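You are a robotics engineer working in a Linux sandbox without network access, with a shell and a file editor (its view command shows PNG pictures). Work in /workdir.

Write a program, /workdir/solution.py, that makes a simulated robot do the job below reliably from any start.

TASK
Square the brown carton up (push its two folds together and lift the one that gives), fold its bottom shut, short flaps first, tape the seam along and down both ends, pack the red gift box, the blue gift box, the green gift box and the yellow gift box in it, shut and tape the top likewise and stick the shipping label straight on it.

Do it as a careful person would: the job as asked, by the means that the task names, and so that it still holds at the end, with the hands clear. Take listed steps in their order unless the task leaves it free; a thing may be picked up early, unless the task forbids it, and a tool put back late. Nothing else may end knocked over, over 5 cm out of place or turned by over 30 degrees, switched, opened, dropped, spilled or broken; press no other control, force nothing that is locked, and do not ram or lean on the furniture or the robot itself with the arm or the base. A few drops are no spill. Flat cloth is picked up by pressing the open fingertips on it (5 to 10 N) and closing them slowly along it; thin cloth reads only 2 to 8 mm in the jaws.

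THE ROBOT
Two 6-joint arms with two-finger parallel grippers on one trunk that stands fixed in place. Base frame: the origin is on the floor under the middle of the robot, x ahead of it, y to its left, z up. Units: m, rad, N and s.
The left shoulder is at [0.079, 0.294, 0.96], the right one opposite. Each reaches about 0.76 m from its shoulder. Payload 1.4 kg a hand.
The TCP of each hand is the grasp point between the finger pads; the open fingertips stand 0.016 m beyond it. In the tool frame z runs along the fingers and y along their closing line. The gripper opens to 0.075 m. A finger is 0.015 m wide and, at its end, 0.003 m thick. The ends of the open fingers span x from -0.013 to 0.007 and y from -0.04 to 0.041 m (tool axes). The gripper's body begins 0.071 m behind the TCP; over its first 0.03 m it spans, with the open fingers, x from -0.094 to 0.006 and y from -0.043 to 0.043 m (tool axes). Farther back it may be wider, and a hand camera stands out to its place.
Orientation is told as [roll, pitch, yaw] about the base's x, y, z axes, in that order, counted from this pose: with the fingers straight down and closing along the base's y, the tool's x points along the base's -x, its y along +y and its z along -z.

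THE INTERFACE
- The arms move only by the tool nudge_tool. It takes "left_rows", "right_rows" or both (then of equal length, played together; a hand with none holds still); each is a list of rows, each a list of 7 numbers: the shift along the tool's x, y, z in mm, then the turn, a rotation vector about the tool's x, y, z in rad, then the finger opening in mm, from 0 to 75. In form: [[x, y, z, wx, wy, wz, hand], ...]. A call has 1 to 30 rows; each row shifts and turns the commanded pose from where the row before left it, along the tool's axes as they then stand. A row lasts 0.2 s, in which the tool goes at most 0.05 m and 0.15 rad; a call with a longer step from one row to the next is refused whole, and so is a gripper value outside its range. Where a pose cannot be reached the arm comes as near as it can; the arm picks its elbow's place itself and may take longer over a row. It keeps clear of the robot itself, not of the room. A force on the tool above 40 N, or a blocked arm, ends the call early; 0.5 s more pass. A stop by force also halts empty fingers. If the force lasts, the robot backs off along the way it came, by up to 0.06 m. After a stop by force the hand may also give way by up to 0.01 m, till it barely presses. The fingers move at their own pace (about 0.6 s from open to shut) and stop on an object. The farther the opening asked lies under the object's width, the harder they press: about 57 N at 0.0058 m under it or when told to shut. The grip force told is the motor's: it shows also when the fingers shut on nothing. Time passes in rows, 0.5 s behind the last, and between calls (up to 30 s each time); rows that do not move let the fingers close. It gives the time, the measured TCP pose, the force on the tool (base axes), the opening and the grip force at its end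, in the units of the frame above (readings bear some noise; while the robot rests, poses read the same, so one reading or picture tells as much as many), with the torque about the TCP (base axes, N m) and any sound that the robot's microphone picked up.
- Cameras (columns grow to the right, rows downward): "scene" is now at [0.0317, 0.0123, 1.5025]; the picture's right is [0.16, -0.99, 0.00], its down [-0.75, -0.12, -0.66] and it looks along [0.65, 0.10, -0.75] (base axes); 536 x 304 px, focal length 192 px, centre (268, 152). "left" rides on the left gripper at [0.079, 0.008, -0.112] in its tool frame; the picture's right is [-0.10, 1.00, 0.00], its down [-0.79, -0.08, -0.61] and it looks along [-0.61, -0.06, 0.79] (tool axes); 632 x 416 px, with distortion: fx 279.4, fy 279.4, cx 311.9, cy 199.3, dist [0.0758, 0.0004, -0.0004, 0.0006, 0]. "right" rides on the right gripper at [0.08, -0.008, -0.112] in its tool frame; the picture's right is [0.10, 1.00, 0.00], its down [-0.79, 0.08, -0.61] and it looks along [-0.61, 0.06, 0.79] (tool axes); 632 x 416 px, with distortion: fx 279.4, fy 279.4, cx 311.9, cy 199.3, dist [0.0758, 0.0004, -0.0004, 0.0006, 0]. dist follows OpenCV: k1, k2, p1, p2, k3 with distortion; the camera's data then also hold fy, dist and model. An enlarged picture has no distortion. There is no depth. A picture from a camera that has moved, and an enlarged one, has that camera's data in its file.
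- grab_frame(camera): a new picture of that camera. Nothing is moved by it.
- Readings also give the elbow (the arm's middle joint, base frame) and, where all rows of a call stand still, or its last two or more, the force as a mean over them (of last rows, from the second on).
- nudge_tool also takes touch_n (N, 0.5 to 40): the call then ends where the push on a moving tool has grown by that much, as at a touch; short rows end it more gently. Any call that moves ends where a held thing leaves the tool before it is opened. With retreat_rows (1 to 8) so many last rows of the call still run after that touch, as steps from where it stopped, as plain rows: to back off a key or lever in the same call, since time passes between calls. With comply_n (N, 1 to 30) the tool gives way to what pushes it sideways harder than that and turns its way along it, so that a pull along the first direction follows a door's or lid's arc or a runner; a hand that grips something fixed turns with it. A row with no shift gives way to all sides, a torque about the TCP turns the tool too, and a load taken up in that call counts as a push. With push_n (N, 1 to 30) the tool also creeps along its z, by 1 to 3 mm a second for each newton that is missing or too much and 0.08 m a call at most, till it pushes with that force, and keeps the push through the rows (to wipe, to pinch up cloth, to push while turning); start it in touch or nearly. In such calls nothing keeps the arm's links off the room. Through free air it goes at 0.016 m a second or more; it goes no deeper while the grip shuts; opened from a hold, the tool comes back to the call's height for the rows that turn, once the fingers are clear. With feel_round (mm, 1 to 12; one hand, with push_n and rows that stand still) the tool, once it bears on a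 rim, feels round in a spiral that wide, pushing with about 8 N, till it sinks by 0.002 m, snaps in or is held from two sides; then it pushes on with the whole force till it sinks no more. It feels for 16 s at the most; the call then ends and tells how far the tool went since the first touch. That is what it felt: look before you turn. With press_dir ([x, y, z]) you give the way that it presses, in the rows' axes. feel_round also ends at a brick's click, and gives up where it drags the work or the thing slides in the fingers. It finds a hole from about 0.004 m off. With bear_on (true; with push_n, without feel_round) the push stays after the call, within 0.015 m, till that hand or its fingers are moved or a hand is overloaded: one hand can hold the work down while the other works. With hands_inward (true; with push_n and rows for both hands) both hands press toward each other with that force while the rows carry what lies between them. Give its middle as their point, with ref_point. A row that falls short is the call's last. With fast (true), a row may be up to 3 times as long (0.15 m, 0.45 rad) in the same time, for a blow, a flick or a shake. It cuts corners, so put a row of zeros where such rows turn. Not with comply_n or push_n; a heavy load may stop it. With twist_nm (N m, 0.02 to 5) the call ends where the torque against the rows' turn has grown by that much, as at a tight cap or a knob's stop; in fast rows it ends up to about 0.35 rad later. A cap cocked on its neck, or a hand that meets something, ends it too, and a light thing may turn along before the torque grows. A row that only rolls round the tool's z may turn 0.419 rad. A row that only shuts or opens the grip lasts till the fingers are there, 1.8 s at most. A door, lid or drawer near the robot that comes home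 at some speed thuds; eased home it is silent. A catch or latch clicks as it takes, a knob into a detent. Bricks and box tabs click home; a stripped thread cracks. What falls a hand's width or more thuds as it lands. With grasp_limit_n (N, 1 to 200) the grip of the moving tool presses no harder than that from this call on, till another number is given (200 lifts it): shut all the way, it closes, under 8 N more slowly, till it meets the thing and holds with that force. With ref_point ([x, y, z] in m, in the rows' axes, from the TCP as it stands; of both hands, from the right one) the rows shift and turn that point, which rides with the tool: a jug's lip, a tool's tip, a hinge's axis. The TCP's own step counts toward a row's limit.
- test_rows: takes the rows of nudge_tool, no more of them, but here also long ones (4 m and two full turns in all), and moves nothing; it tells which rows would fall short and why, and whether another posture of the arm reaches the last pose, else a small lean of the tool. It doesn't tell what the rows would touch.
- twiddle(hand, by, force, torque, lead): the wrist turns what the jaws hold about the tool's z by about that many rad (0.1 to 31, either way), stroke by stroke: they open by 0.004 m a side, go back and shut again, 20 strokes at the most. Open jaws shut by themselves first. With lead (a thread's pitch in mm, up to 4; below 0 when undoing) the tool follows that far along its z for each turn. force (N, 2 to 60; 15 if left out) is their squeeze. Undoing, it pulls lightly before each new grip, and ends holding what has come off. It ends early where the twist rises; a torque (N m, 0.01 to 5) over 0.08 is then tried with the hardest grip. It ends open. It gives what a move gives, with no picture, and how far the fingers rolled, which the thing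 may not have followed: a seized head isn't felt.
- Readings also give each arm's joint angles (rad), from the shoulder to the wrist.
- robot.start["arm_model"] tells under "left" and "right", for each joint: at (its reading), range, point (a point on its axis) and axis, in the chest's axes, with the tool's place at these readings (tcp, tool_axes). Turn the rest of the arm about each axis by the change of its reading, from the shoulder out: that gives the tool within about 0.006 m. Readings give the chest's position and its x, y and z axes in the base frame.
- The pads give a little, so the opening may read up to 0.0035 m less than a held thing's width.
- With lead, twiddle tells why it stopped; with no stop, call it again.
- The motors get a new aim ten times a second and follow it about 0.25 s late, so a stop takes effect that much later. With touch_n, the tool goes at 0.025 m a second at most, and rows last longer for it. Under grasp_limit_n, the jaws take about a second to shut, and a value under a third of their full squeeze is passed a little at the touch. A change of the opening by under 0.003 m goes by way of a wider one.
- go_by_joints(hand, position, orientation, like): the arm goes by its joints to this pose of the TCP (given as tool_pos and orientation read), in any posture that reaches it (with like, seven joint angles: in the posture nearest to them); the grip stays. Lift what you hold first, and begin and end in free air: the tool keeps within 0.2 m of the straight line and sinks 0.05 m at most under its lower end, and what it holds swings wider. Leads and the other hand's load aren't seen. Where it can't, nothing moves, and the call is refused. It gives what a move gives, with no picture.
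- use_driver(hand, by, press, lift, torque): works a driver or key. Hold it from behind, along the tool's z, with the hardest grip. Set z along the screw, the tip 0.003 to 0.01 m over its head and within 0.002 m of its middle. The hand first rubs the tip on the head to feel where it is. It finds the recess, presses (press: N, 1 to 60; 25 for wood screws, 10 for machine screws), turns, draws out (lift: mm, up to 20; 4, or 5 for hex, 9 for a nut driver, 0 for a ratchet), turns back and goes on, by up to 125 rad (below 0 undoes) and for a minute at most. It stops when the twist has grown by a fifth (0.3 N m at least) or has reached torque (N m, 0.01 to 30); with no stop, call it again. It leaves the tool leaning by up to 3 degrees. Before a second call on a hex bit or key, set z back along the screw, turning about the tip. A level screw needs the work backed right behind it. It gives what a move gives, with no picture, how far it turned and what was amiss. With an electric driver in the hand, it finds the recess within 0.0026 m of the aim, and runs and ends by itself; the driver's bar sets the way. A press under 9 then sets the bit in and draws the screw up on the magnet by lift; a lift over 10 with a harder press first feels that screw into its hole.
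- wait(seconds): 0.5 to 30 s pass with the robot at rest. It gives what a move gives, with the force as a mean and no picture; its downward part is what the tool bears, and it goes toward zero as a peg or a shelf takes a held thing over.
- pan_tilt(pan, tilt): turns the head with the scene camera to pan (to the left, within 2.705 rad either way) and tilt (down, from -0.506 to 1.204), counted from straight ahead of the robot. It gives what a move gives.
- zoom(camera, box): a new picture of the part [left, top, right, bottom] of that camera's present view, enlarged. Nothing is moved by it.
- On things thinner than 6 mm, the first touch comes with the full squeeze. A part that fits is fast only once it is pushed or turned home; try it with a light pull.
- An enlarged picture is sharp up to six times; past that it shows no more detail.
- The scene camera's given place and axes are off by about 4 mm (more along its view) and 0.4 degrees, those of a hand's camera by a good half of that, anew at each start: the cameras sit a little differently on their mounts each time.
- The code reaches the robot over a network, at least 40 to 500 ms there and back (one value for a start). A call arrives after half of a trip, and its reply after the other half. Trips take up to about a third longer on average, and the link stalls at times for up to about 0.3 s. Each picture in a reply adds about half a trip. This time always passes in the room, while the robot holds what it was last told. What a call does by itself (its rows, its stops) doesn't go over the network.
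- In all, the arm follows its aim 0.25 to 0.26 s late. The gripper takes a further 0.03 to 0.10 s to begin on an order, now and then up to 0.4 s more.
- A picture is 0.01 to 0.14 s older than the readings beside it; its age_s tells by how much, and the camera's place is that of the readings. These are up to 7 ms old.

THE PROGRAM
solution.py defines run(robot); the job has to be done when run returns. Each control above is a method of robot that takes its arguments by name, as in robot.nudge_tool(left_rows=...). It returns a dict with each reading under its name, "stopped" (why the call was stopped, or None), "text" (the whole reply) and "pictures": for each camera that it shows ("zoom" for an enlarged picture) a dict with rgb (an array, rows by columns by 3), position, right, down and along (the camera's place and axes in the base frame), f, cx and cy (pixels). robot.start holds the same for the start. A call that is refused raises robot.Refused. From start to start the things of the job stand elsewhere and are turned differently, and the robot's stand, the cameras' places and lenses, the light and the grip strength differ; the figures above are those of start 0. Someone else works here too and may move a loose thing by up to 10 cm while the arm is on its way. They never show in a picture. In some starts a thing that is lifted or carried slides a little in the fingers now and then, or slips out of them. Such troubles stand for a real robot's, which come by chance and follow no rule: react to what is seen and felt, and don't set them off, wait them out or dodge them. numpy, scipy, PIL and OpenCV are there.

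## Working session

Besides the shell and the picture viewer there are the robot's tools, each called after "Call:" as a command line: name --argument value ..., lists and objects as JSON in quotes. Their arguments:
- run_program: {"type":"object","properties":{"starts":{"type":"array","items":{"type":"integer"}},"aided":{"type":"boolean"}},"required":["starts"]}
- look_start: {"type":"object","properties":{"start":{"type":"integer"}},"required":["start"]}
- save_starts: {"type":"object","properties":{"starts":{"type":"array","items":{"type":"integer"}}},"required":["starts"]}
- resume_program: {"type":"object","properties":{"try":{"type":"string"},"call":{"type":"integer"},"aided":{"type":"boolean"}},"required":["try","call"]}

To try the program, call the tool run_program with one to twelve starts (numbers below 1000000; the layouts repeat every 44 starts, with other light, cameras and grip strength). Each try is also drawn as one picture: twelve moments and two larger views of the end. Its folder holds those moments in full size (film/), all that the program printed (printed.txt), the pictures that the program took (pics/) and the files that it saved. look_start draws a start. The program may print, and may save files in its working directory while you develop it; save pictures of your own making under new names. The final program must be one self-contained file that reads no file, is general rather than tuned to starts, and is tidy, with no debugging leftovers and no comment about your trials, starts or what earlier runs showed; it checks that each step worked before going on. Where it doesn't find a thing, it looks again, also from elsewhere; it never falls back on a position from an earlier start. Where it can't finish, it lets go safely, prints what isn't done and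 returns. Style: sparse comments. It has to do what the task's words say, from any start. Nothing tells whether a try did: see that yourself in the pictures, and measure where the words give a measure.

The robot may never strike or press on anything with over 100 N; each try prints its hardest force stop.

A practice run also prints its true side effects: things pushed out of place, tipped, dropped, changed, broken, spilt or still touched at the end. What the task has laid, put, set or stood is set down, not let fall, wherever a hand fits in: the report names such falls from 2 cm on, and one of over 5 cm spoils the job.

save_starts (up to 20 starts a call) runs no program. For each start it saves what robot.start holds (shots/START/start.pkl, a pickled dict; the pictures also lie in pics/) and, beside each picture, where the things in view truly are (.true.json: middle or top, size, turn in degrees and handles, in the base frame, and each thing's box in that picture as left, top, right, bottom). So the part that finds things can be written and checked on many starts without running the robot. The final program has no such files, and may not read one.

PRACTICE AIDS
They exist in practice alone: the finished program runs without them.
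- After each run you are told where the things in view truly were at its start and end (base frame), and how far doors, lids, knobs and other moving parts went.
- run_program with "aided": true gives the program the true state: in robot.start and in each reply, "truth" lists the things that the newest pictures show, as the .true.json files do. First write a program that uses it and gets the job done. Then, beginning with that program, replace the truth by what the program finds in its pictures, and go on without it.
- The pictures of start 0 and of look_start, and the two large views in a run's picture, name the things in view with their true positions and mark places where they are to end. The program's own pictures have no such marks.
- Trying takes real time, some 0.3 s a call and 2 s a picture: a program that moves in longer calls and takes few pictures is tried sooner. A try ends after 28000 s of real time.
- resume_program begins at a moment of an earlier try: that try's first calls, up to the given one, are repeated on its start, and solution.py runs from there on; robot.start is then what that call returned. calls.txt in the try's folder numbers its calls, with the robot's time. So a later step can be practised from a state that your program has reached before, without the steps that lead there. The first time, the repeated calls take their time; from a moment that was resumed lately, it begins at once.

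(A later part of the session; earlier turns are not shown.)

View /workdir/m.png

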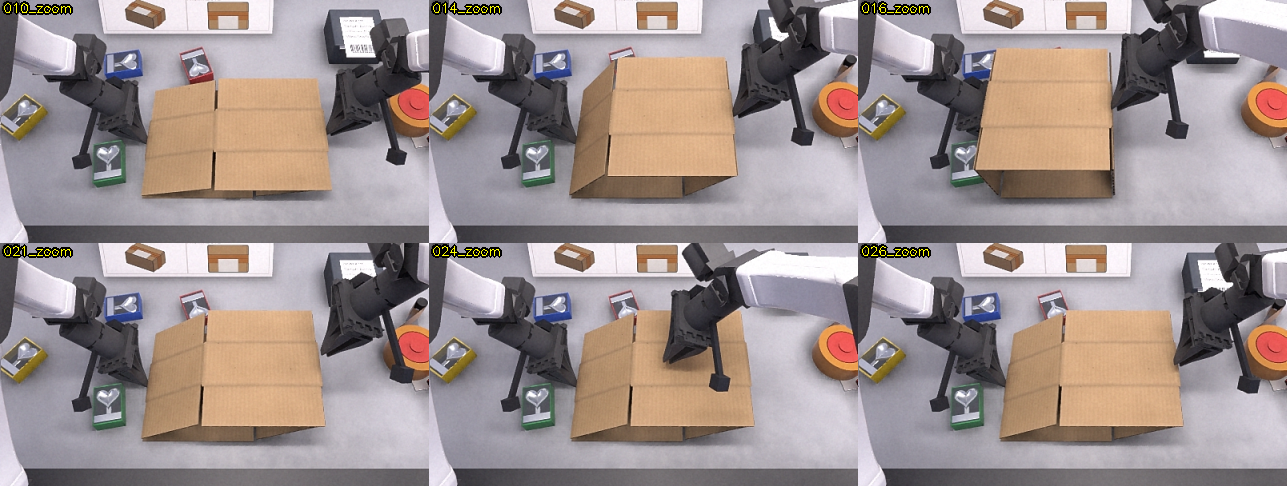

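```bash
cd /workdir && ls . dev runs && cat dev/core.py
```

```text
.:
dev
m.png
m2.png
pics
runs
shots
solution.py
start0

dev:
a1.py
a2.py
a3.py
a4.py
base0.py
core.py
e1.py
e2.py
e3.py
e4.py
e5.py
fake.py
kin.py
last.sh
mont.py
tools.py

runs:
002_start1
003_start0
004_start0
005_start2
006_start2
007_start2
008_start2
008_start8
009_start2
010_start2
011_start2
012_start2
013_start2
014_start2
015_start2
import numpy as np, cv2, time, pickle, os, json
from scipy.spatial.transform import Rotation
np.set_printoptions(precision=4, suppress=True, linewidth=160)
def note(*a):
    with open('notes.txt', 'a') as f: print(*a, file=f)

TABLE = 0.74
X, Y, Z = np.eye(3)
DOWN = np.diag([-1.0, 1.0, -1.0])
SIDE = {"left": 1.0, "right": -1.0}
LIMITS = np.array([[-2.583, 3.019], [-1.535, 2.059], [0.035, 3.054], [-1.535, 1.535], [0.035, 3.106], [-2.059, 2.059]])
rad, deg = np.radians, np.degrees


def vec(*v):
    return np.array(v, float)


def unit(v):
    return np.asarray(v, float) / np.linalg.norm(v)


def rot(axis, degrees):
    return Rotation.from_rotvec(unit(axis) * rad(degrees)).as_matrix()


def pose(p=(0, 0, 0), R=np.eye(3)):
    T = np.eye(4)
    T[:3, :3], T[:3, 3] = R, p
    return T


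def inv(T):
    return pose(-T[:3, :3].T @ T[:3, 3], T[:3, :3].T)


def apply(T, pts):
    return np.asarray(pts, float) @ T[:3, :3].T + T[:3, 3]


def shifted(T, d):
    return pose(T[:3, 3] + d, T[:3, :3])


def axes(z, x):
    z = unit(z)
    x = unit(x - z * (z @ x))
    return np.column_stack([x, np.cross(z, x), z])


def turn_of(R):
    return Rotation.from_matrix(R).as_rotvec()


def blend(A, B, s):
    turn = Rotation.from_rotvec(turn_of(A[:3, :3].T @ B[:3, :3]) * s).as_matrix()
    return pose(A[:3, 3] + s * (B[:3, 3] - A[:3, 3]), A[:3, :3] @ turn)


def joints_for(side, T):
    """Joint angles for a TCP pose, and how far (rad) they stay inside the arm's range."""
    s = SIDE[side]
    wrist = apply(T, [-0.044, 0, -0.1663]) - [0.06, 0.3 * s, 0.96]
    yaw = np.arctan2(wrist[1], wrist[0])
    c, n = np.cos(yaw), np.sin(yaw)
    M = np.array([[c, n, 0], [-n, c, 0], [0, 0, 1]]) @ T[:3, :3] @ DOWN
    pitch, roll, spin = np.arctan2(M[0, 2], M[2, 2]), -np.arcsin(np.clip(M[1, 2], -1, 1)), np.arctan2(M[1, 0], M[1, 1])
    r = np.hypot(wrist[0], wrist[1]) - 0.02 + 0.074 * np.sin(pitch)
    h = wrist[2] + 0.074 * np.cos(pitch)
    d, a, b = np.hypot(r, h), 0.264, 0.2522
    bend = np.arccos(np.clip((d * d - a * a - b * b) / (2 * a * b), -1, 1))
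    shoulder = np.arctan2(r, h) - np.arctan2(b * np.sin(bend), a + b * np.cos(bend))
    elbow = bend + 0.2402
    q = vec(-s * yaw, shoulder, elbow, pitch + np.pi - shoulder - elbow, np.pi / 2 + s * roll, s * spin)
    return q, min(np.min(q - LIMITS[:, 0]), np.min(LIMITS[:, 1] - q), (a + b - 0.004 - d) * 10)


def fk(side, q):
    s = SIDE[side]
    T = pose([0.06, 0.3 * s, 0.96], rot(Z, deg(-s * q[0]))) @ pose([0.02, 0, 0], rot(Y, deg(q[1])))
    T = T @ pose([0, 0, 0.264], rot(Y, deg(q[2]) - 90)) @ pose([0.245, 0, 0.06], rot(Y, deg(q[3]) - 90))
    T = T @ pose([0, 0, -0.074], rot(X, s * (deg(q[4]) - 90)) @ rot(Z, s * deg(q[5])) @ DOWN)
    return T @ pose([0.044, 0, 0.1663])


class Cam:
    def __init__(self, pic):
        self.rgb = pic.get("rgb")
        self.T = pose(pic["position"], Rotation.from_matrix(np.column_stack([pic["right"], pic["down"], pic["along"]])).as_matrix())
        self.K = np.array([[pic["f"], 0, pic["cx"]], [0, pic.get("fy", pic["f"]), pic["cy"]], [0, 0, 1.0]])
        self.dist = np.array(pic.get("dist", np.zeros(5)), float)

    def project(self, pts):
        p = apply(inv(self.T), pts)
        xy = p[..., :2] / np.maximum(p[..., 2:], 1e-3)
        r2 = np.sum(xy * xy, -1, keepdims=True)
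        return xy * (1 + self.dist[0] * r2 + self.dist[1] * r2 * r2) * self.K.diagonal()[:2] + self.K[:2, 2]

    def rays(self, px):
        px = np.asarray(px, float)
        xy = cv2.undistortPoints(px.reshape(-1, 1, 2), self.K, self.dist).reshape(px.shape)
        return np.concatenate([xy, np.ones_like(xy[..., :1])], -1) @ self.T[:3, :3].T

    def on_level(self, px, z):
        d = self.rays(px)
        return self.T[:3, 3] + d * (z - self.T[2, 3]) / d[..., 2:]


def jacobian(side, q):
    T = fk(side, q)
    near = [fk(side, q + d) for d in np.eye(6) * 1e-5]
    return np.array([np.r_[(U - T)[:3, 3], turn_of(U[:3, :3] @ T[:3, :3].T)] for U in near]).T / 1e-5


STIFFNESS = vec(80, 80, 80, 10, 10, 10)
FRICTION = vec(7, 23, 19, 28, 23, 22) / 1000


class Trouble(Exception):
    pass


class Arm:
    """Turns wanted poses and pushes into commands for soft joints with friction."""

    def __init__(self, side, reading):
        self.side = side
        self.offset = np.zeros(6)
        self.trim = np.zeros(6)
        self.lead = np.zeros(6)
        self.push = np.zeros(3)
        self.push_at = vec(-0.003, 0, 0.014)
        self.weight, self.weight_at = 0.0, np.zeros(3)
        self.jaw = 75.0
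        self.take(reading)
        self.rebase()

    def take(self, reading):
        R = Rotation.from_euler("xyz", reading[self.side + "_orientation"]).as_matrix() @ DOWN
        self.told = pose(reading[self.side + "_tool_pos"], R)
        self.q = joints_for(self.side, self.told)[0]
        self.force = np.array(reading[self.side + "_wrist_force"])
        self.width = reading[self.side + "_width"]

    @property
    def at(self):
        return fk(self.side, self.q + self.offset)

    def rebase(self):
        self.command, self.goal = self.told, self.at
        self.lead, self.trim, self.push = np.zeros(6), np.zeros(6), np.zeros(3)

    def give(self, q, push):
        R = fk(self.side, q)[:3, :3]
        lift = self.weight * Z
        wrench = np.r_[push + lift, np.cross(R @ self.push_at, push) + np.cross(R @ self.weight_at, lift)]
        return jacobian(self.side, q).T @ wrench / STIFFNESS if wrench.any() else 0.0

    def row(self, T, push, relax=False):
        q = joints_for(self.side, T)[0]
        step = q - joints_for(self.side, self.goal)[0]
        self.lead = np.zeros(6) if relax else np.clip(self.lead + np.clip(step / 0.003, -0.7, 0.7), -1, 1)
        aim = q - self.offset + self.trim + self.lead * FRICTION + self.give(q, push)
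        command = fk(self.side, np.clip(aim, LIMITS[:, 0] + 0.01, LIMITS[:, 1] - 0.01))
        d = inv(self.command) @ command
        share = max(1.0, np.linalg.norm(d[:3, 3]) / 0.049, np.linalg.norm(turn_of(d[:3, :3])) / 0.148)
        d = blend(np.eye(4), d, 1 / share)
        self.command, self.goal, self.push = self.command @ d, T, push
        return [*(d[:3, 3] * 1000).tolist(), *turn_of(d[:3, :3]).tolist(), self.jaw]


class Body:
    def __init__(self, robot):
        self.robot = robot
        self.now = robot.start
        self.arms = {s: Arm(s, robot.start) for s in SIDE}

    left = property(lambda self: self.arms["left"])
    right = property(lambda self: self.arms["right"])

    def send(self, rows, **options):
        count = len(next(iter(rows.values())))
        calls = -(-count // 30)
        size = -(-count // calls)
        for k in range(0, count, size):
            self.now = self.robot.nudge_tool(**{s + "_rows": r[k:k + size] for s, r in rows.items()}, **options)
            for arm in self.arms.values():
                arm.take(self.now)
            self.log(rows, k + size >= count)
            if self.now["stopped"] or "out of reach" in self.now["text"]:
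                for s in rows:
                    self.arms[s].rebase()
                return False
        return True

    def move(self, left=None, right=None, speed=0.18, spin=0.55, jaw=None, push=None, rest=0, exact=False, **options):
        """Runs one or both hands through their poses (one each, or lists of equal length)."""
        paths = {s: [p] if isinstance(p, np.ndarray) else list(p) for s, p in (("left", left), ("right", right)) if p is not None}
        steps = {s: [self.arms[s].goal] for s in paths}
        pushes = {s: [self.arms[s].push] for s in paths}
        for k in range(max(map(len, paths.values()))):
            legs = {s: (steps[s][-1], p[min(k, len(p) - 1)]) for s, p in paths.items()}
            n = max(max(np.linalg.norm(B[:3, 3] - A[:3, 3]) / speed, np.linalg.norm(turn_of(A[:3, :3].T @ B[:3, :3])) / spin) for A, B in legs.values())
            n = max(1, int(np.ceil(n / 0.2 - 1e-6)))
            for s, (A, B) in legs.items():
                steps[s] += [blend(A, B, (i + 1) / n) for i in range(n)]
                wanted = np.atleast_2d((push or {}).get(s, np.zeros(3)))
                pushes[s] += list(np.linspace(pushes[s][-1], wanted[min(k, len(wanted) - 1)], n + 1)[1:])
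        for s in paths:
            worst = min(steps[s][1:], key=lambda T: joints_for(s, T)[1])
            if joints_for(s, worst)[1] < min(0, joints_for(s, steps[s][0])[1]):
                raise Trouble(f"the {s} hand cannot reach {worst[:3, 3]} {joints_for(s, worst)}")
        rows = {}
        for s in paths:
            arm = self.arms[s]
            if jaw is not None:
                arm.jaw = float(jaw[s] if isinstance(jaw, dict) else jaw)
            rows[s] = [arm.row(T, f) for T, f in zip(steps[s][1:], pushes[s][1:])]
            rows[s] += [arm.row(arm.goal, arm.push) for _ in range(rest + 2 * exact)]
            if exact:
                rows[s].append(arm.row(arm.goal, arm.push, relax=True))
        return self.send(rows, **options)

    def settle(self, *sides, rounds=2, tol=0.002):
        for _ in range(rounds):
            rows = {}
            for s in sides:
                arm = self.arms[s]
                if np.linalg.norm(apply(arm.at, arm.push_at) - apply(arm.goal, arm.push_at)) > tol:
                    miss = joints_for(s, arm.goal)[0] - arm.q - arm.offset
                    arm.lead = np.clip(miss / 0.003, -1, 1)
                    rows[s] = [arm.row(arm.goal, arm.push, relax=k == 3) for k in range(4)]
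            if rows:
                self.send(rows)

    def tell(self, tag='', names=('carton',)):
        T = {t['name']: t for t in self.now.get('truth', [])}
        self.truth = T
        o = []
        for n, t in sorted(T.items()):
            if not any(k in n for k in names): continue
            n = ''.join(w[0] for w in n.replace('brown carton ', '').split())
            o.append(f"{n} {t['now']:.0f}" if 'now' in t else f"in {t['top']} y{t['yaw']:.0f}" if 'top' in t else f"{n} {t['centre']} y{t['yaw']:.0f} t{t['tilt']:.0f}")
        note('##', tag, ', '.join(o))

    def log(self, sides, last):
        n = self.now
        for s in sides if last else ():
            a = self.arms[s]; M, A = a.at, a.goal
            f = lambda v, k=1: '(' + ' '.join(f'{x * k:.0f}' for x in v) + ')'
            note(f" t{n['time']} {s[0]}", f(M[:3, 3], 1000), 'e' + f(apply(M, a.push_at) - apply(A, a.push_at), 1000) + f(deg(turn_of(M[:3, :3] @ A[:3, :3].T))), 'F' + f(a.force), f'w{a.width * 1000:.1f}')
        for l in n['text'].split('\n'):
            if not l.startswith(('time', 'left_', 'right_', 'chest', 'head', 'left joints allow', 'right joints allow', 'stops so far')): note('   >', l)
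        with open('states.pkl', 'ab') as f: pickle.dump((n['time'], {s: a.__dict__ for s, a in self.arms.items()}, {a: v for a, v in n.items() if a != 'pictures'}), f)

    def resume(self, run):
        S = []
        with open(f'/workdir/runs/{run}/states.pkl', 'rb') as f:
            while True:
                try: S.append(pickle.load(f))
                except EOFError: break
        t, st, _ = [x for x in S if x[0] <= self.now['time'] + 0.3][-1]
        for s in SIDE: self.arms[s].__dict__.update(st[s]); self.arms[s].take(self.now)
        note('resumed', t, self.now['time'], [self.arms[s].told[:3, 3] - st[s]['told'][:3, 3] for s in SIDE])

    def look(self, side):
        r = self.robot.grab_frame(camera=side); self.keep(r)
        return Cam(r["pictures"][side])

    def keep(self, r):
        self.truth = {t['name']: t for t in r.get('truth', [])}; self.now['truth'] = r.get('truth', [])
        r = dict(r, readings={a: v for a, v in self.now.items() if a != 'pictures'})
        with open('log.pkl', 'ab') as f: pickle.dump(r, f)

    def zoom_at(self, p, times, scene=None):
        c = (scene or self.scene).project(p)
        half = vec(268, 152) / times
        c = np.clip(c, half, vec(536, 304) - half)
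        r = self.robot.zoom(camera="scene", box=[*(c - half).tolist(), *(c + half).tolist()]); self.keep(r)
        return Cam(r["pictures"]["zoom"])


def tip(p, R):
    return pose(p, R) @ pose([0.003, 0, -0.016])


def cam_mount(side):
    s = SIDE[side]
    return pose([0.0795, 0.008 * s, -0.112], axes(vec(-0.61, -0.06 * s, 0.79), vec(-0.1 * s, 1, 0)))


def load_log(run):
    out = []
    with open(f'/workdir/runs/{run}/log.pkl', 'rb') as f:
        while True:
            try: out.append(pickle.load(f))
            except EOFError: return out
```

```bash
cd /workdir && cat dev/e5.py && cat dev/tools.py dev/mont.py dev/last.sh dev/fake.py && ls runs/015_start2 runs/015_start2/* | head -60
```

```text
def run(robot):
    b = Body(robot)
    robot.pan_tilt(pan=0, tilt=1.0)
    b.scene = b.look('scene')
    see=lambda t:(b.zoom_at(vec(0.36,0.05,0.82),2.5), b.tell(t,['left wall','inside','bottom']))
    RL=rot(X,-35)@DOWN; RR=rot(X,30)@DOWN; x=.36; F=23
    L=tip([x,.19,.7435],RL); R=tip([x,-.189,.7443],RR)
    b.move(left=tip([x,.21,0.77],RL),right=tip([x,-.2,0.77],RR),jaw=dict(left=0,right=11))
    b.move(left=[tip([x,.21,.7445],RL),L],right=[shifted(R,-.012*Y)]*2,speed=0.04,exact=True)
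    L=shifted(L,-.003*Z)
    b.move(left=L,right=R,speed=0.02,push=dict(left=vec(0,0,-12)))
    b.move(left=[L]*5,right=[R]*5,push=dict(left=np.linspace(b.left.push,vec(0,-F*.7,-12),6)[1:],right=np.linspace(b.right.push,vec(0,F,-1),6)[1:]),rest=1)
    def arc(a): return tip([x,-.033-0.148*np.cos(rad(a))-.008,0.741+0.135*np.sin(rad(a))],RR)
    def go(A,speed):
        fr=[np.interp(a,[7,20,40,60,80],[F,17,9,4,0]) for a in A]
        b.move(left=L,right=[arc(a) for a in A],push=dict(left=[vec(0,-f*.7*np.cos(rad(a)),-12) for f,a in zip(fr,A)],right=[rot(X,-a)@vec(0,f,1.5) for f,a in zip(fr,A)]),speed=speed)
    go((7,12,20),.025); see(20)
    go((30,40),.04); b.tell(40,['wall'])
    go((50,60),.04); see(60)
    go((70,80,90),.05); see(90)
    b.move(right=tip([x,-.15,.89],RR),speed=0.06); b.tell('back',['wall'])
    b.now=robot.wait(seconds=10); see('wait')
    b.move(right=[tip([x,-.18,.84],RR),tip([x,-.08,.85],RR),tip([x,-.0,.85],RR)],speed=0.06); see(105)
    b.move(right=tip([x,-.15,.85],RR),speed=0.06); see('back')
import sys; sys.path.insert(0,'/workdir/dev')
from core import *
def pics(run):
    return [(k,Cam(v),r) for r in load_log(run) for k,v in r['pictures'].items()]
def ortho(cam,T,x0,x1,y0,y1,z,res,grid=0.01):
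    xs=np.arange(x0,x1,res); ys=np.arange(y1,y0,-res)
    G=np.stack([*np.meshgrid(xs,ys),np.full((len(ys),len(xs)),z)],-1)
    px=cam.project(apply(T,G)).astype(np.float32)-0.5
    im=cv2.remap(cam.rgb[...,::-1].copy(),px[...,0],px[...,1],cv2.INTER_CUBIC)
    if grid:
        for x in np.arange(np.ceil(x0/grid),x1/grid):
            u=int(round((x*grid-x0)/res)); im[::4,min(u,im.shape[1]-1)]=(255,255,0); cv2.putText(im,f'{x*grid*1000:.0f}',(u-8,10),0,0.3,(0,255,0))
        for y in np.arange(np.ceil(y0/grid),y1/grid):
            v=int(round((y1-y*grid)/res)); im[min(v,im.shape[0]-1),::4]=(255,255,0); cv2.putText(im,f'{y*grid*1000:.0f}',(0,v+3),0,0.3,(0,255,0))
    return im
def stack(ims,cols):
    h=max(i.shape[0] for i in ims); w=max(i.shape[1] for i in ims); rows=(len(ims)+cols-1)//cols
    M=np.zeros((rows*h,cols*w,3),np.uint8)
    for k,i in enumerate(ims): M[k//cols*h:k//cols*h+i.shape[0],k%cols*w:k%cols*w+i.shape[1]]=i
    return M
def moves(run):
    out=[]
    with open(f'/workdir/runs/{run}/moves.pkl','rb') as f:
        while True:
            try: out.append(pickle.load(f))
            except EOFError: return out
#!/usr/bin/env python3
import sys, cv2, numpy as np, os
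# usage: mont.py cols scale files...
cols=int(sys.argv[1]); sc=float(sys.argv[2]); fs=sys.argv[3:]
ims=[]
for f in fs:
    crop=None
    if '@' in f: f,c=f.split('@'); crop=[int(v) for v in c.split(',')]
    im=cv2.imread(f)
    if crop: im=im[crop[1]:crop[3],crop[0]:crop[2]]
    im=cv2.resize(im,None,fx=sc,fy=sc,interpolation=cv2.INTER_CUBIC if sc>1 else cv2.INTER_AREA)
    lab=os.path.basename(f)[:-4]
    if len(set(os.path.dirname(g) for g in fs))>1: lab=f.split('/')[-3]+' '+lab
    cv2.putText(im,lab,(3,12),cv2.FONT_HERSHEY_SIMPLEX,0.42,(0,0,0),3);cv2.putText(im,lab,(3,12),cv2.FONT_HERSHEY_SIMPLEX,0.42,(0,255,255),1)
    ims.append(im)
h=max(i.shape[0] for i in ims); w=max(i.shape[1] for i in ims)
rows=(len(ims)+cols-1)//cols
M=np.zeros((rows*h,cols*w,3),np.uint8)
for k,i in enumerate(ims): M[k//cols*h:k//cols*h+i.shape[0],k%cols*w:k%cols*w+i.shape[1]]=i
cv2.imwrite(os.environ.get('O','/workdir/m.png'),M); print(M.shape)
#!/bin/bash
# last.sh [cols scale [tail]]
cd /workdir; R=$(ls -d runs/*/ | tail -1); echo $R; tail -${3:-60} $R/notes.txt | cut -c1-200; dev/mont.py ${1:-3} ${2:-1} $(ls $R/pics/*.png | grep -v -e /000_ -e scene)
# dry run of solution.py against a kinematic stub
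import sys,runpy,pickle,os,numpy as np
os.makedirs('/tmp/dry',exist_ok=True); os.chdir('/tmp/dry'); os.system('rm -f *')
g=runpy.run_path('/workdir/solution.py'); globals().update(g)
class R:
    Refused=ValueError
    def __init__(s):
        s.start=pickle.load(open('/workdir/shots/2/start.pkl','rb'))
        if len(sys.argv)>1:
            f=open(f'/workdir/runs/{sys.argv[1]}/states.pkl','rb')
            while True:
                try: m=pickle.load(f)
                except EOFError: break
                if len(sys.argv)>2 and m[2]['time']>float(sys.argv[2])+.01: break
                s.start.update(m[2])
        s.s=dict(s.start); s.s['stopped']=None; s.s['text']=''
    def nudge_tool(s,**k):
        s.s=dict(s.s)
        for h in SIDE:
            T=pose(s.s[h+'_tool_pos'],Rotation.from_euler('xyz',s.s[h+'_orientation']).as_matrix()@DOWN)
            for r in k.get(h+'_rows',[]):
                assert np.linalg.norm(r[:3])<=50 and np.linalg.norm(r[3:6])<=.15
                T=T@pose(np.array(r[:3])/1000,Rotation.from_rotvec(r[3:6]).as_matrix())
            s.s[h+'_tool_pos']=T[:3,3]; s.s[h+'_orientation']=Rotation.from_matrix(T[:3,:3]@DOWN).as_euler('xyz')
        return s.s
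    def __getattr__(s,n): return lambda **k: dict(s.s,pictures=dict(s.start['pictures'],zoom=s.start['pictures']['scene']))
g['run'](R()); print('dry ok')
runs/015_start2/calls.txt
runs/015_start2/film.png
runs/015_start2/log.pkl
runs/015_start2/notes.txt
runs/015_start2/printed.txt
runs/015_start2/solution.py
runs/015_start2/states.pkl

runs/015_start2:
calls.txt
film
film.png
log.pkl
notes.txt
pics
printed.txt
solution.py
states.pkl

runs/015_start2/film:
00_0s.png
01_2s.png
02_2s.png
03_8s.png
04_14s.png
05_20s.png
06_20s.png
07_27s.png
08_38s.png
09_44s.png
10_44s.png
11_50s.png

runs/015_start2/pics:
000_left.json
000_left.png
000_right.json
000_right.png
000_scene.json
000_scene.png
002_scene.json
002_scene.png
010_zoom.json
010_zoom.png
014_zoom.json
014_zoom.png
016_zoom.json
016_zoom.png
021_zoom.json
021_zoom.png
024_zoom.json
024_zoom.png
026_zoom.json
026_zoom.png
```

View /workdir/runs/015_start2/film.png

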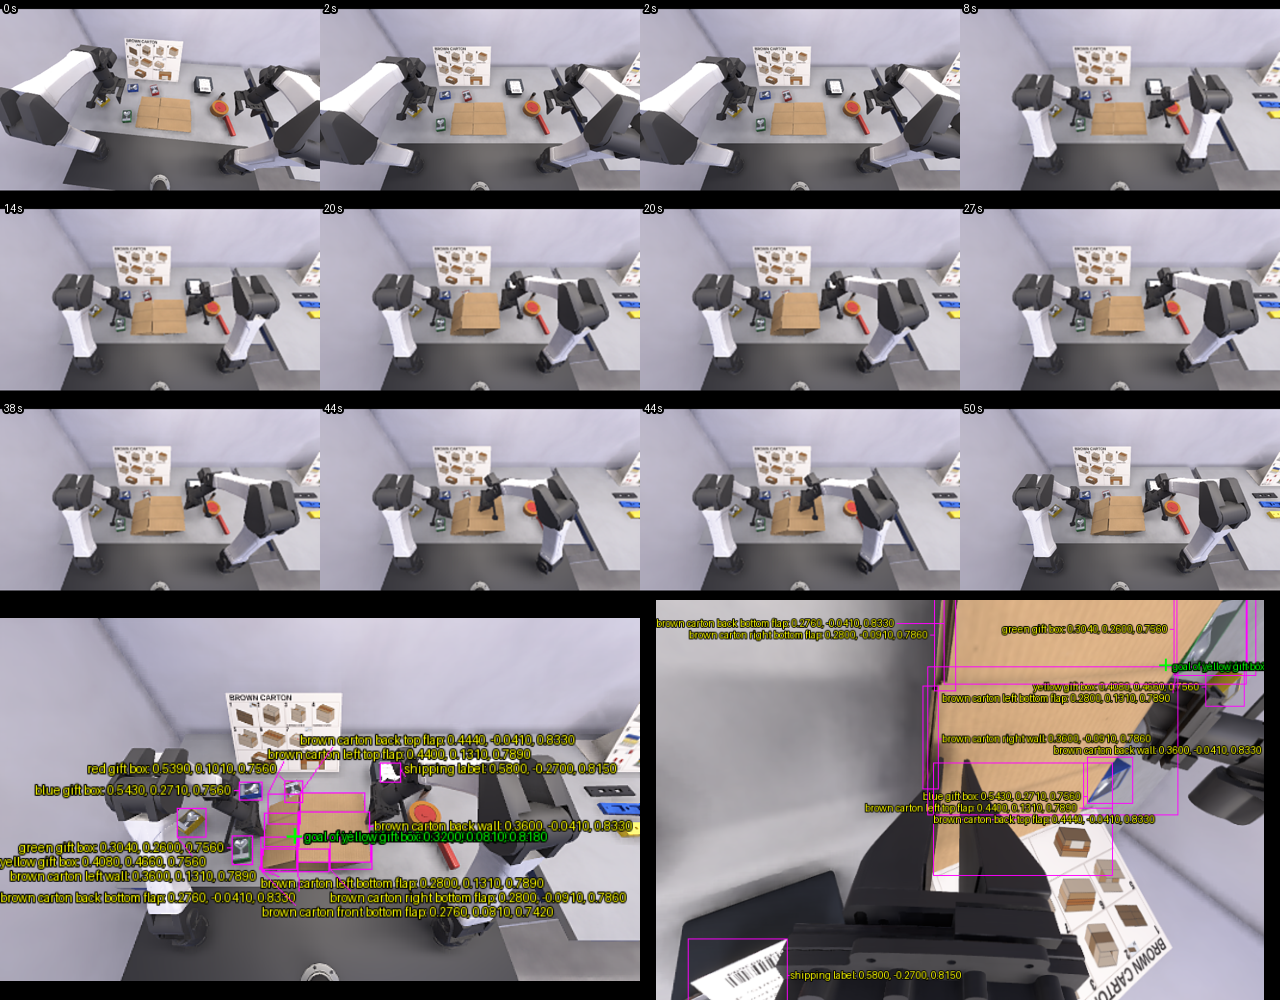

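```bash
cd /workdir && cat runs/015_start2/calls.txt | cut -c1-150 && cat runs/015_start2/notes.txt | cut -c1-220 && cat shots/2/pics/*scene*.true.json | python3 -c "
import json,sys
for t in json.load(sys.stdin): print(t)"; nproc; free -g; python3 -c "import mujoco" 
```

```text
1 1.4 s pan_tilt
2 1.8 s grab_frame
3 4.6 s nudge_tool
4 7.6 s nudge_tool
5 9.1 s nudge_tool
6 11.3 s nudge_tool
7 14.3 s nudge_tool
8 14.8 s zoom
9 17.4 s nudge_tool
10 19.9 s nudge_tool
11 20.5 s zoom
12 23.4 s nudge_tool
13 24.0 s zoom
14 27.4 s nudge_tool
15 38.3 s wait
16 38.8 s zoom
17 44.2 s nudge_tool
18 44.8 s zoom
19 48.6 s nudge_tool
20 49.1 s zoom
 t4.6 l (347 222 780) e(-10 3 -4)(1 1 -0) F(-2 -0 1) w0.0
 t4.6 r (352 -209 781) e(-6 -1 -3)(-1 1 0) F(0 -1 1) w10.6
 t7.6 l (357 200 757) e(-0 1 0)(0 -0 0) F(1 1 1) w0.0
 t7.6 r (353 -207 758) e(-4 2 0)(0 1 -1) F(-2 -1 1) w10.6
 t9.1 l (357 202 754) e(-0 3 0)(1 -0 0) F(-2 2 16) w0.0
 t9.1 r (354 -200 758) e(-3 -3 0)(-0 1 -1) F(2 -1 -0) w10.6
 t11.3 l (356 198 756) e(-1 -1 2)(-0 0 0) F(-3 18 18) w0.0
 t11.3 r (354 -188 761) e(-3 9 4)(2 0 0) F(1 -20 -0) w9.2
 t14.3 l (356 199 755) e(-1 0 1)(-0 0 0) F(-1 13 18) w0.0
 t14.3 r (356 -183 800) e(-2 6 -1)(2 1 -0) F(-0 -14 1) w9.6
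## 20 bbf 0, fbf 0, in [0.321, 0.082, 0.819] y-90, lbf 0, lw 18, rbf -0
 t17.4 l (357 201 754) e(-0 2 1)(0 0 0) F(-4 8 18) w0.0
 t17.4 r (356 -166 838) e(-1 -4 -4)(-1 1 -0) F(-1 -9 1) w10.0
## 40 bw 146, lw 34, rw 34
 t19.9 l (357 202 754) e(0 3 0)(1 0 0) F(-2 4 17) w0.0
 t19.9 r (357 -131 874) e(-0 -9 2)(-2 0 -1) F(-0 -8 6) w10.4
## 60 bbf 0, fbf 0, in [0.321, 0.081, 0.819] y-90, lbf 0, lw 55, rbf -0
 t23.4 l (357 202 754) e(0 3 0)(1 0 0) F(-2 2 17) w0.0
 t23.4 r (358 -42 900) e(2 8 11)(2 -0 -0) F(-3 -3 2) w10.8
## 90 bbf 0, fbf 0, in [0.321, 0.08, 0.82] y-90, lbf 0, lw 94, rbf -0
 t27.4 r (354 -159 903) e(-3 -1 -1)(0 1 0) F(4 0 -1) w10.6
## back bw 144, lw 36, rw 36
## wait bbf 0, fbf 0, in [0.32, 0.081, 0.818] y-90, lbf 0, lw 36, rbf -0
 t44.2 r (357 -8 864) e(0 -0 1)(0 0 -0) F(-2 -2 0) w10.6
## 105 bbf 0, fbf 0, in [0.32, 0.081, 0.818] y-90, lbf 0, lw 36, rbf -0
 t48.6 r (354 -157 862) e(-3 1 -2)(-0 1 -0) F(3 1 0) w10.6
## back bbf 0, fbf 0, in [0.32, 0.081, 0.818] y-90, lbf 0, lw 36, rbf -0
time_s
things
2
               total        used        free      shared  buff/cache   available
Mem:               3           0           3           0           0           3
Swap:              0           0           0
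```

```bash
cd /workdir && python3 -c "
import json,glob
d=json.load(open(glob.glob('shots/2/pics/*scene*.true.json')[0]))
for t in d['things']: print(t)"; ls runs/005_start2/pics runs/004_start0/pics runs/006_start2/pics runs/007_start2/pics | head -120 | tr '\n' ' '; python3 -c "import numba" ; which gcc cc g++; python3 -c "import scipy,cv2,numpy;print(scipy.__version__,cv2.__version__,numpy.__version__)"
```

```text
{'name': 'brown carton', 'centre': [0.36, 0.085, 0.742], 'size': [0.22, 0.091, 0.004], 'yaw': -90.0, 'tilt': 0, 'foot_top_z': [0.74, 0.743]}
{'name': 'red gift box', 'centre': [0.539, 0.101, 0.756], 'size': [0.056, 0.08, 0.032], 'yaw': 111.0, 'tilt': 0, 'foot_top_z': [0.74, 0.772], 'box': [251, 126, 267, 146]}
{'name': 'brown carton inside', 'top': [0.32, 0.085, 0.818], 'size': [0.208, 0.138], 'yaw': -90.0}
{'name': 'blue gift box', 'centre': [0.543, 0.271, 0.756], 'size': [0.056, 0.08, 0.032], 'yaw': -169.0, 'tilt': 0, 'foot_top_z': [0.74, 0.772], 'box': [213, 125, 232, 140]}
{'name': 'green gift box', 'centre': [0.304, 0.26, 0.756], 'size': [0.056, 0.08, 0.032], 'yaw': -80.0, 'tilt': 0, 'foot_top_z': [0.74, 0.772], 'box': [204, 169, 221, 191]}
{'name': 'yellow gift box', 'centre': [0.408, 0.466, 0.756], 'size': [0.056, 0.08, 0.032], 'yaw': -123.0, 'tilt': 0, 'foot_top_z': [0.74, 0.772], 'box': [160, 145, 185, 165]}
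{'name': 'shipping label', 'centre': [0.58, -0.27, 0.815], 'size': [0.076, 0.114, 0.0], 'yaw': -90.0, 'tilt': 0, 'foot_top_z': [0.814, 0.816], 'box': [333, 117, 353, 139]}
{'name': 'red tape gun', 'centre': [0.384, -0.381, 0.769], 'size': [0.307, 0.125, 0.058], 'yaw': 10.0, 'tilt': 0, 'foot_top_z': [0.74, 0.798], 'handles': [[0.295, -0.414, 0.769]], 'box': [351, 139, 395, 214]}
{'name': 'brown carton left bottom flap', 'centre': [0.28, 0.12, 0.748], 'handles': [[0.25, 0.096, 0.749]], 'moves': 'turns', 'axis': [0.0, -1.0, 0.03], 'pivot': [0.318, 0.12, 0.748], 'now': 0.0, 'shut_open': [90.0, 0.0], 'box': [227, 179, 265, 200]}
{'name': 'brown carton left wall', 'centre': [0.36, 0.12, 0.748], 'moves': 'turns', 'axis': [-1.0, 0.0, 0.0], 'pivot': [0.36, 0.045, 0.749], 'now': 2.0, 'shut_open': [90.0, 0.0], 'box': [229, 161, 268, 182]}
{'name': 'brown carton front bottom flap', 'centre': [0.276, 0.085, 0.742], 'handles': [[0.246, 0.121, 0.742]], 'moves': 'turns', 'axis': [0.0, 1.0, 0.0], 'pivot': [0.314, 0.085, 0.742], 'now': 0.0, 'shut_open': [90.0, 0.0], 'box': [227, 184, 281, 204]}
{'name': 'brown carton left top flap', 'centre': [0.44, 0.12, 0.748], 'handles': [[0.47, 0.12, 0.748]], 'moves': 'turns', 'axis': [0.0, 1.0, -0.03], 'pivot': [0.402, 0.12, 0.748], 'now': 0.0, 'shut_open': [90.0, 0.0], 'box': [234, 146, 269, 164]}
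{'name': 'brown carton front top flap', 'centre': [0.444, 0.085, 0.742], 'handles': [[0.474, 0.085, 0.742]], 'moves': 'turns', 'axis': [0.0, -1.0, 0.0], 'pivot': [0.406, 0.085, 0.742], 'now': 0.0, 'shut_open': [90.0, 0.0]}
{'name': 'brown carton right bottom flap', 'centre': [0.28, -0.1, 0.744], 'handles': [[0.25, -0.076, 0.744]], 'moves': 'turns', 'axis': [0.0, 1.0, -0.03], 'pivot': [0.318, -0.1, 0.744], 'now': -0.0, 'shut_open': [90.0, 0.0]}
{'name': 'brown carton right wall', 'centre': [0.36, -0.1, 0.744], 'moves': 'turns', 'axis': [-1.0, 0.0, 0.0], 'pivot': [0.36, -0.025, 0.743], 'now': 2.0, 'shut_open': [90.0, 0.0]}
{'name': 'label feeder', 'centre': [0.606, -0.27, 0.777], 'size': [0.12, 0.118, 0.075], 'yaw': -90.0, 'tilt': 0, 'foot_top_z': [0.74, 0.815], 'box': [324, 112, 357, 142]}
runs/004_start0/pics: 000_left.json 000_left.png 000_right.json 000_right.png 000_scene.json 000_scene.png 008_zoom.json 008_zoom.png 009_zoom.json 009_zoom.png 010_zoom.json 010_zoom.png 011_zoom.json 011_zoom.png  runs/005_start2/pics: 000_left.json 000_left.png 000_right.json 000_right.png 000_scene.json 000_scene.png 003_scene.json 003_scene.png 004_zoom.json 004_zoom.png 005_zoom.json 005_zoom.png 006_zoom.json 006_zoom.png 007_zoom.json 007_zoom.png 008_zoom.json 008_zoom.png 009_zoom.json 009_zoom.png 012_right.json 012_right.png 014_right.json 014_right.png 017_right.json 017_right.png 019_right.json 019_right.png 022_right.json 022_right.png 024_right.json 024_right.png 027_right.json 027_right.png 030_right.json 030_right.png 032_right.json 032_right.png  runs/006_start2/pics: 000_left.json 000_left.png 000_right.json 000_right.png 000_scene.json 000_scene.png 003_scene.json 003_scene.png 004_zoom.json 004_zoom.png 006_left.json 006_left.png 009_left.json 009_left.png 011_left.json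 011_left.png 014_left.json 014_left.png 017_left.json 017_left.png 019_left.json 019_left.png 022_left.json 022_left.png 024_left.json 024_left.png 027_left.json 027_left.png 029_left.json 029_left.png 032_left.json 032_left.png 036_right.json 036_right.png 038_right.json 038_right.png 040_right.json 040_right.png 043_right.json 043_right.png 046_right.json 046_right.png 048_right.json 048_right.png 051_right.json 051_right.png 053_right.json 053_right.png 056_right.json 056_right.png 058_right.json 058_right.png 061_right.json 061_right.png  runs/007_start2/pics: 000_left.json 000_left.png 000_right.json 000_right.png 000_scene.json 000_scene.png 002_scene.json 1.16.1 4.12.0 2.3.5Traceback (most recent call last):
  File "<string>", line 1, in <module>
    import numba
ModuleNotFoundError: No module named 'numba'
which: no gcc in (/usr/local/sbin:/usr/local/bin:/usr/sbin:/usr/bin:/sbin:/bin)
which: no cc in (/usr/local/sbin:/usr/local/bin:/usr/sbin:/usr/bin:/sbin:/bin)
which: no g++ in (/usr/local/sbin:/usr/local/bin:/usr/sbin:/usr/bin:/sbin:/bin)
```

```bash
cd /workdir && dev/mont.py 3 1 runs/004_start0/pics/0{08,09,10,11}_zoom.png runs/005_start2/pics/00{4,5,6,7,8}_zoom.png && O=m2.png dev/mont.py 3 0.8 runs/005_start2/pics/0{12,14,17,19,22,24,27,30,32}_right.png
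```

```text
(912, 1608, 3)
(999, 1518, 3)
```

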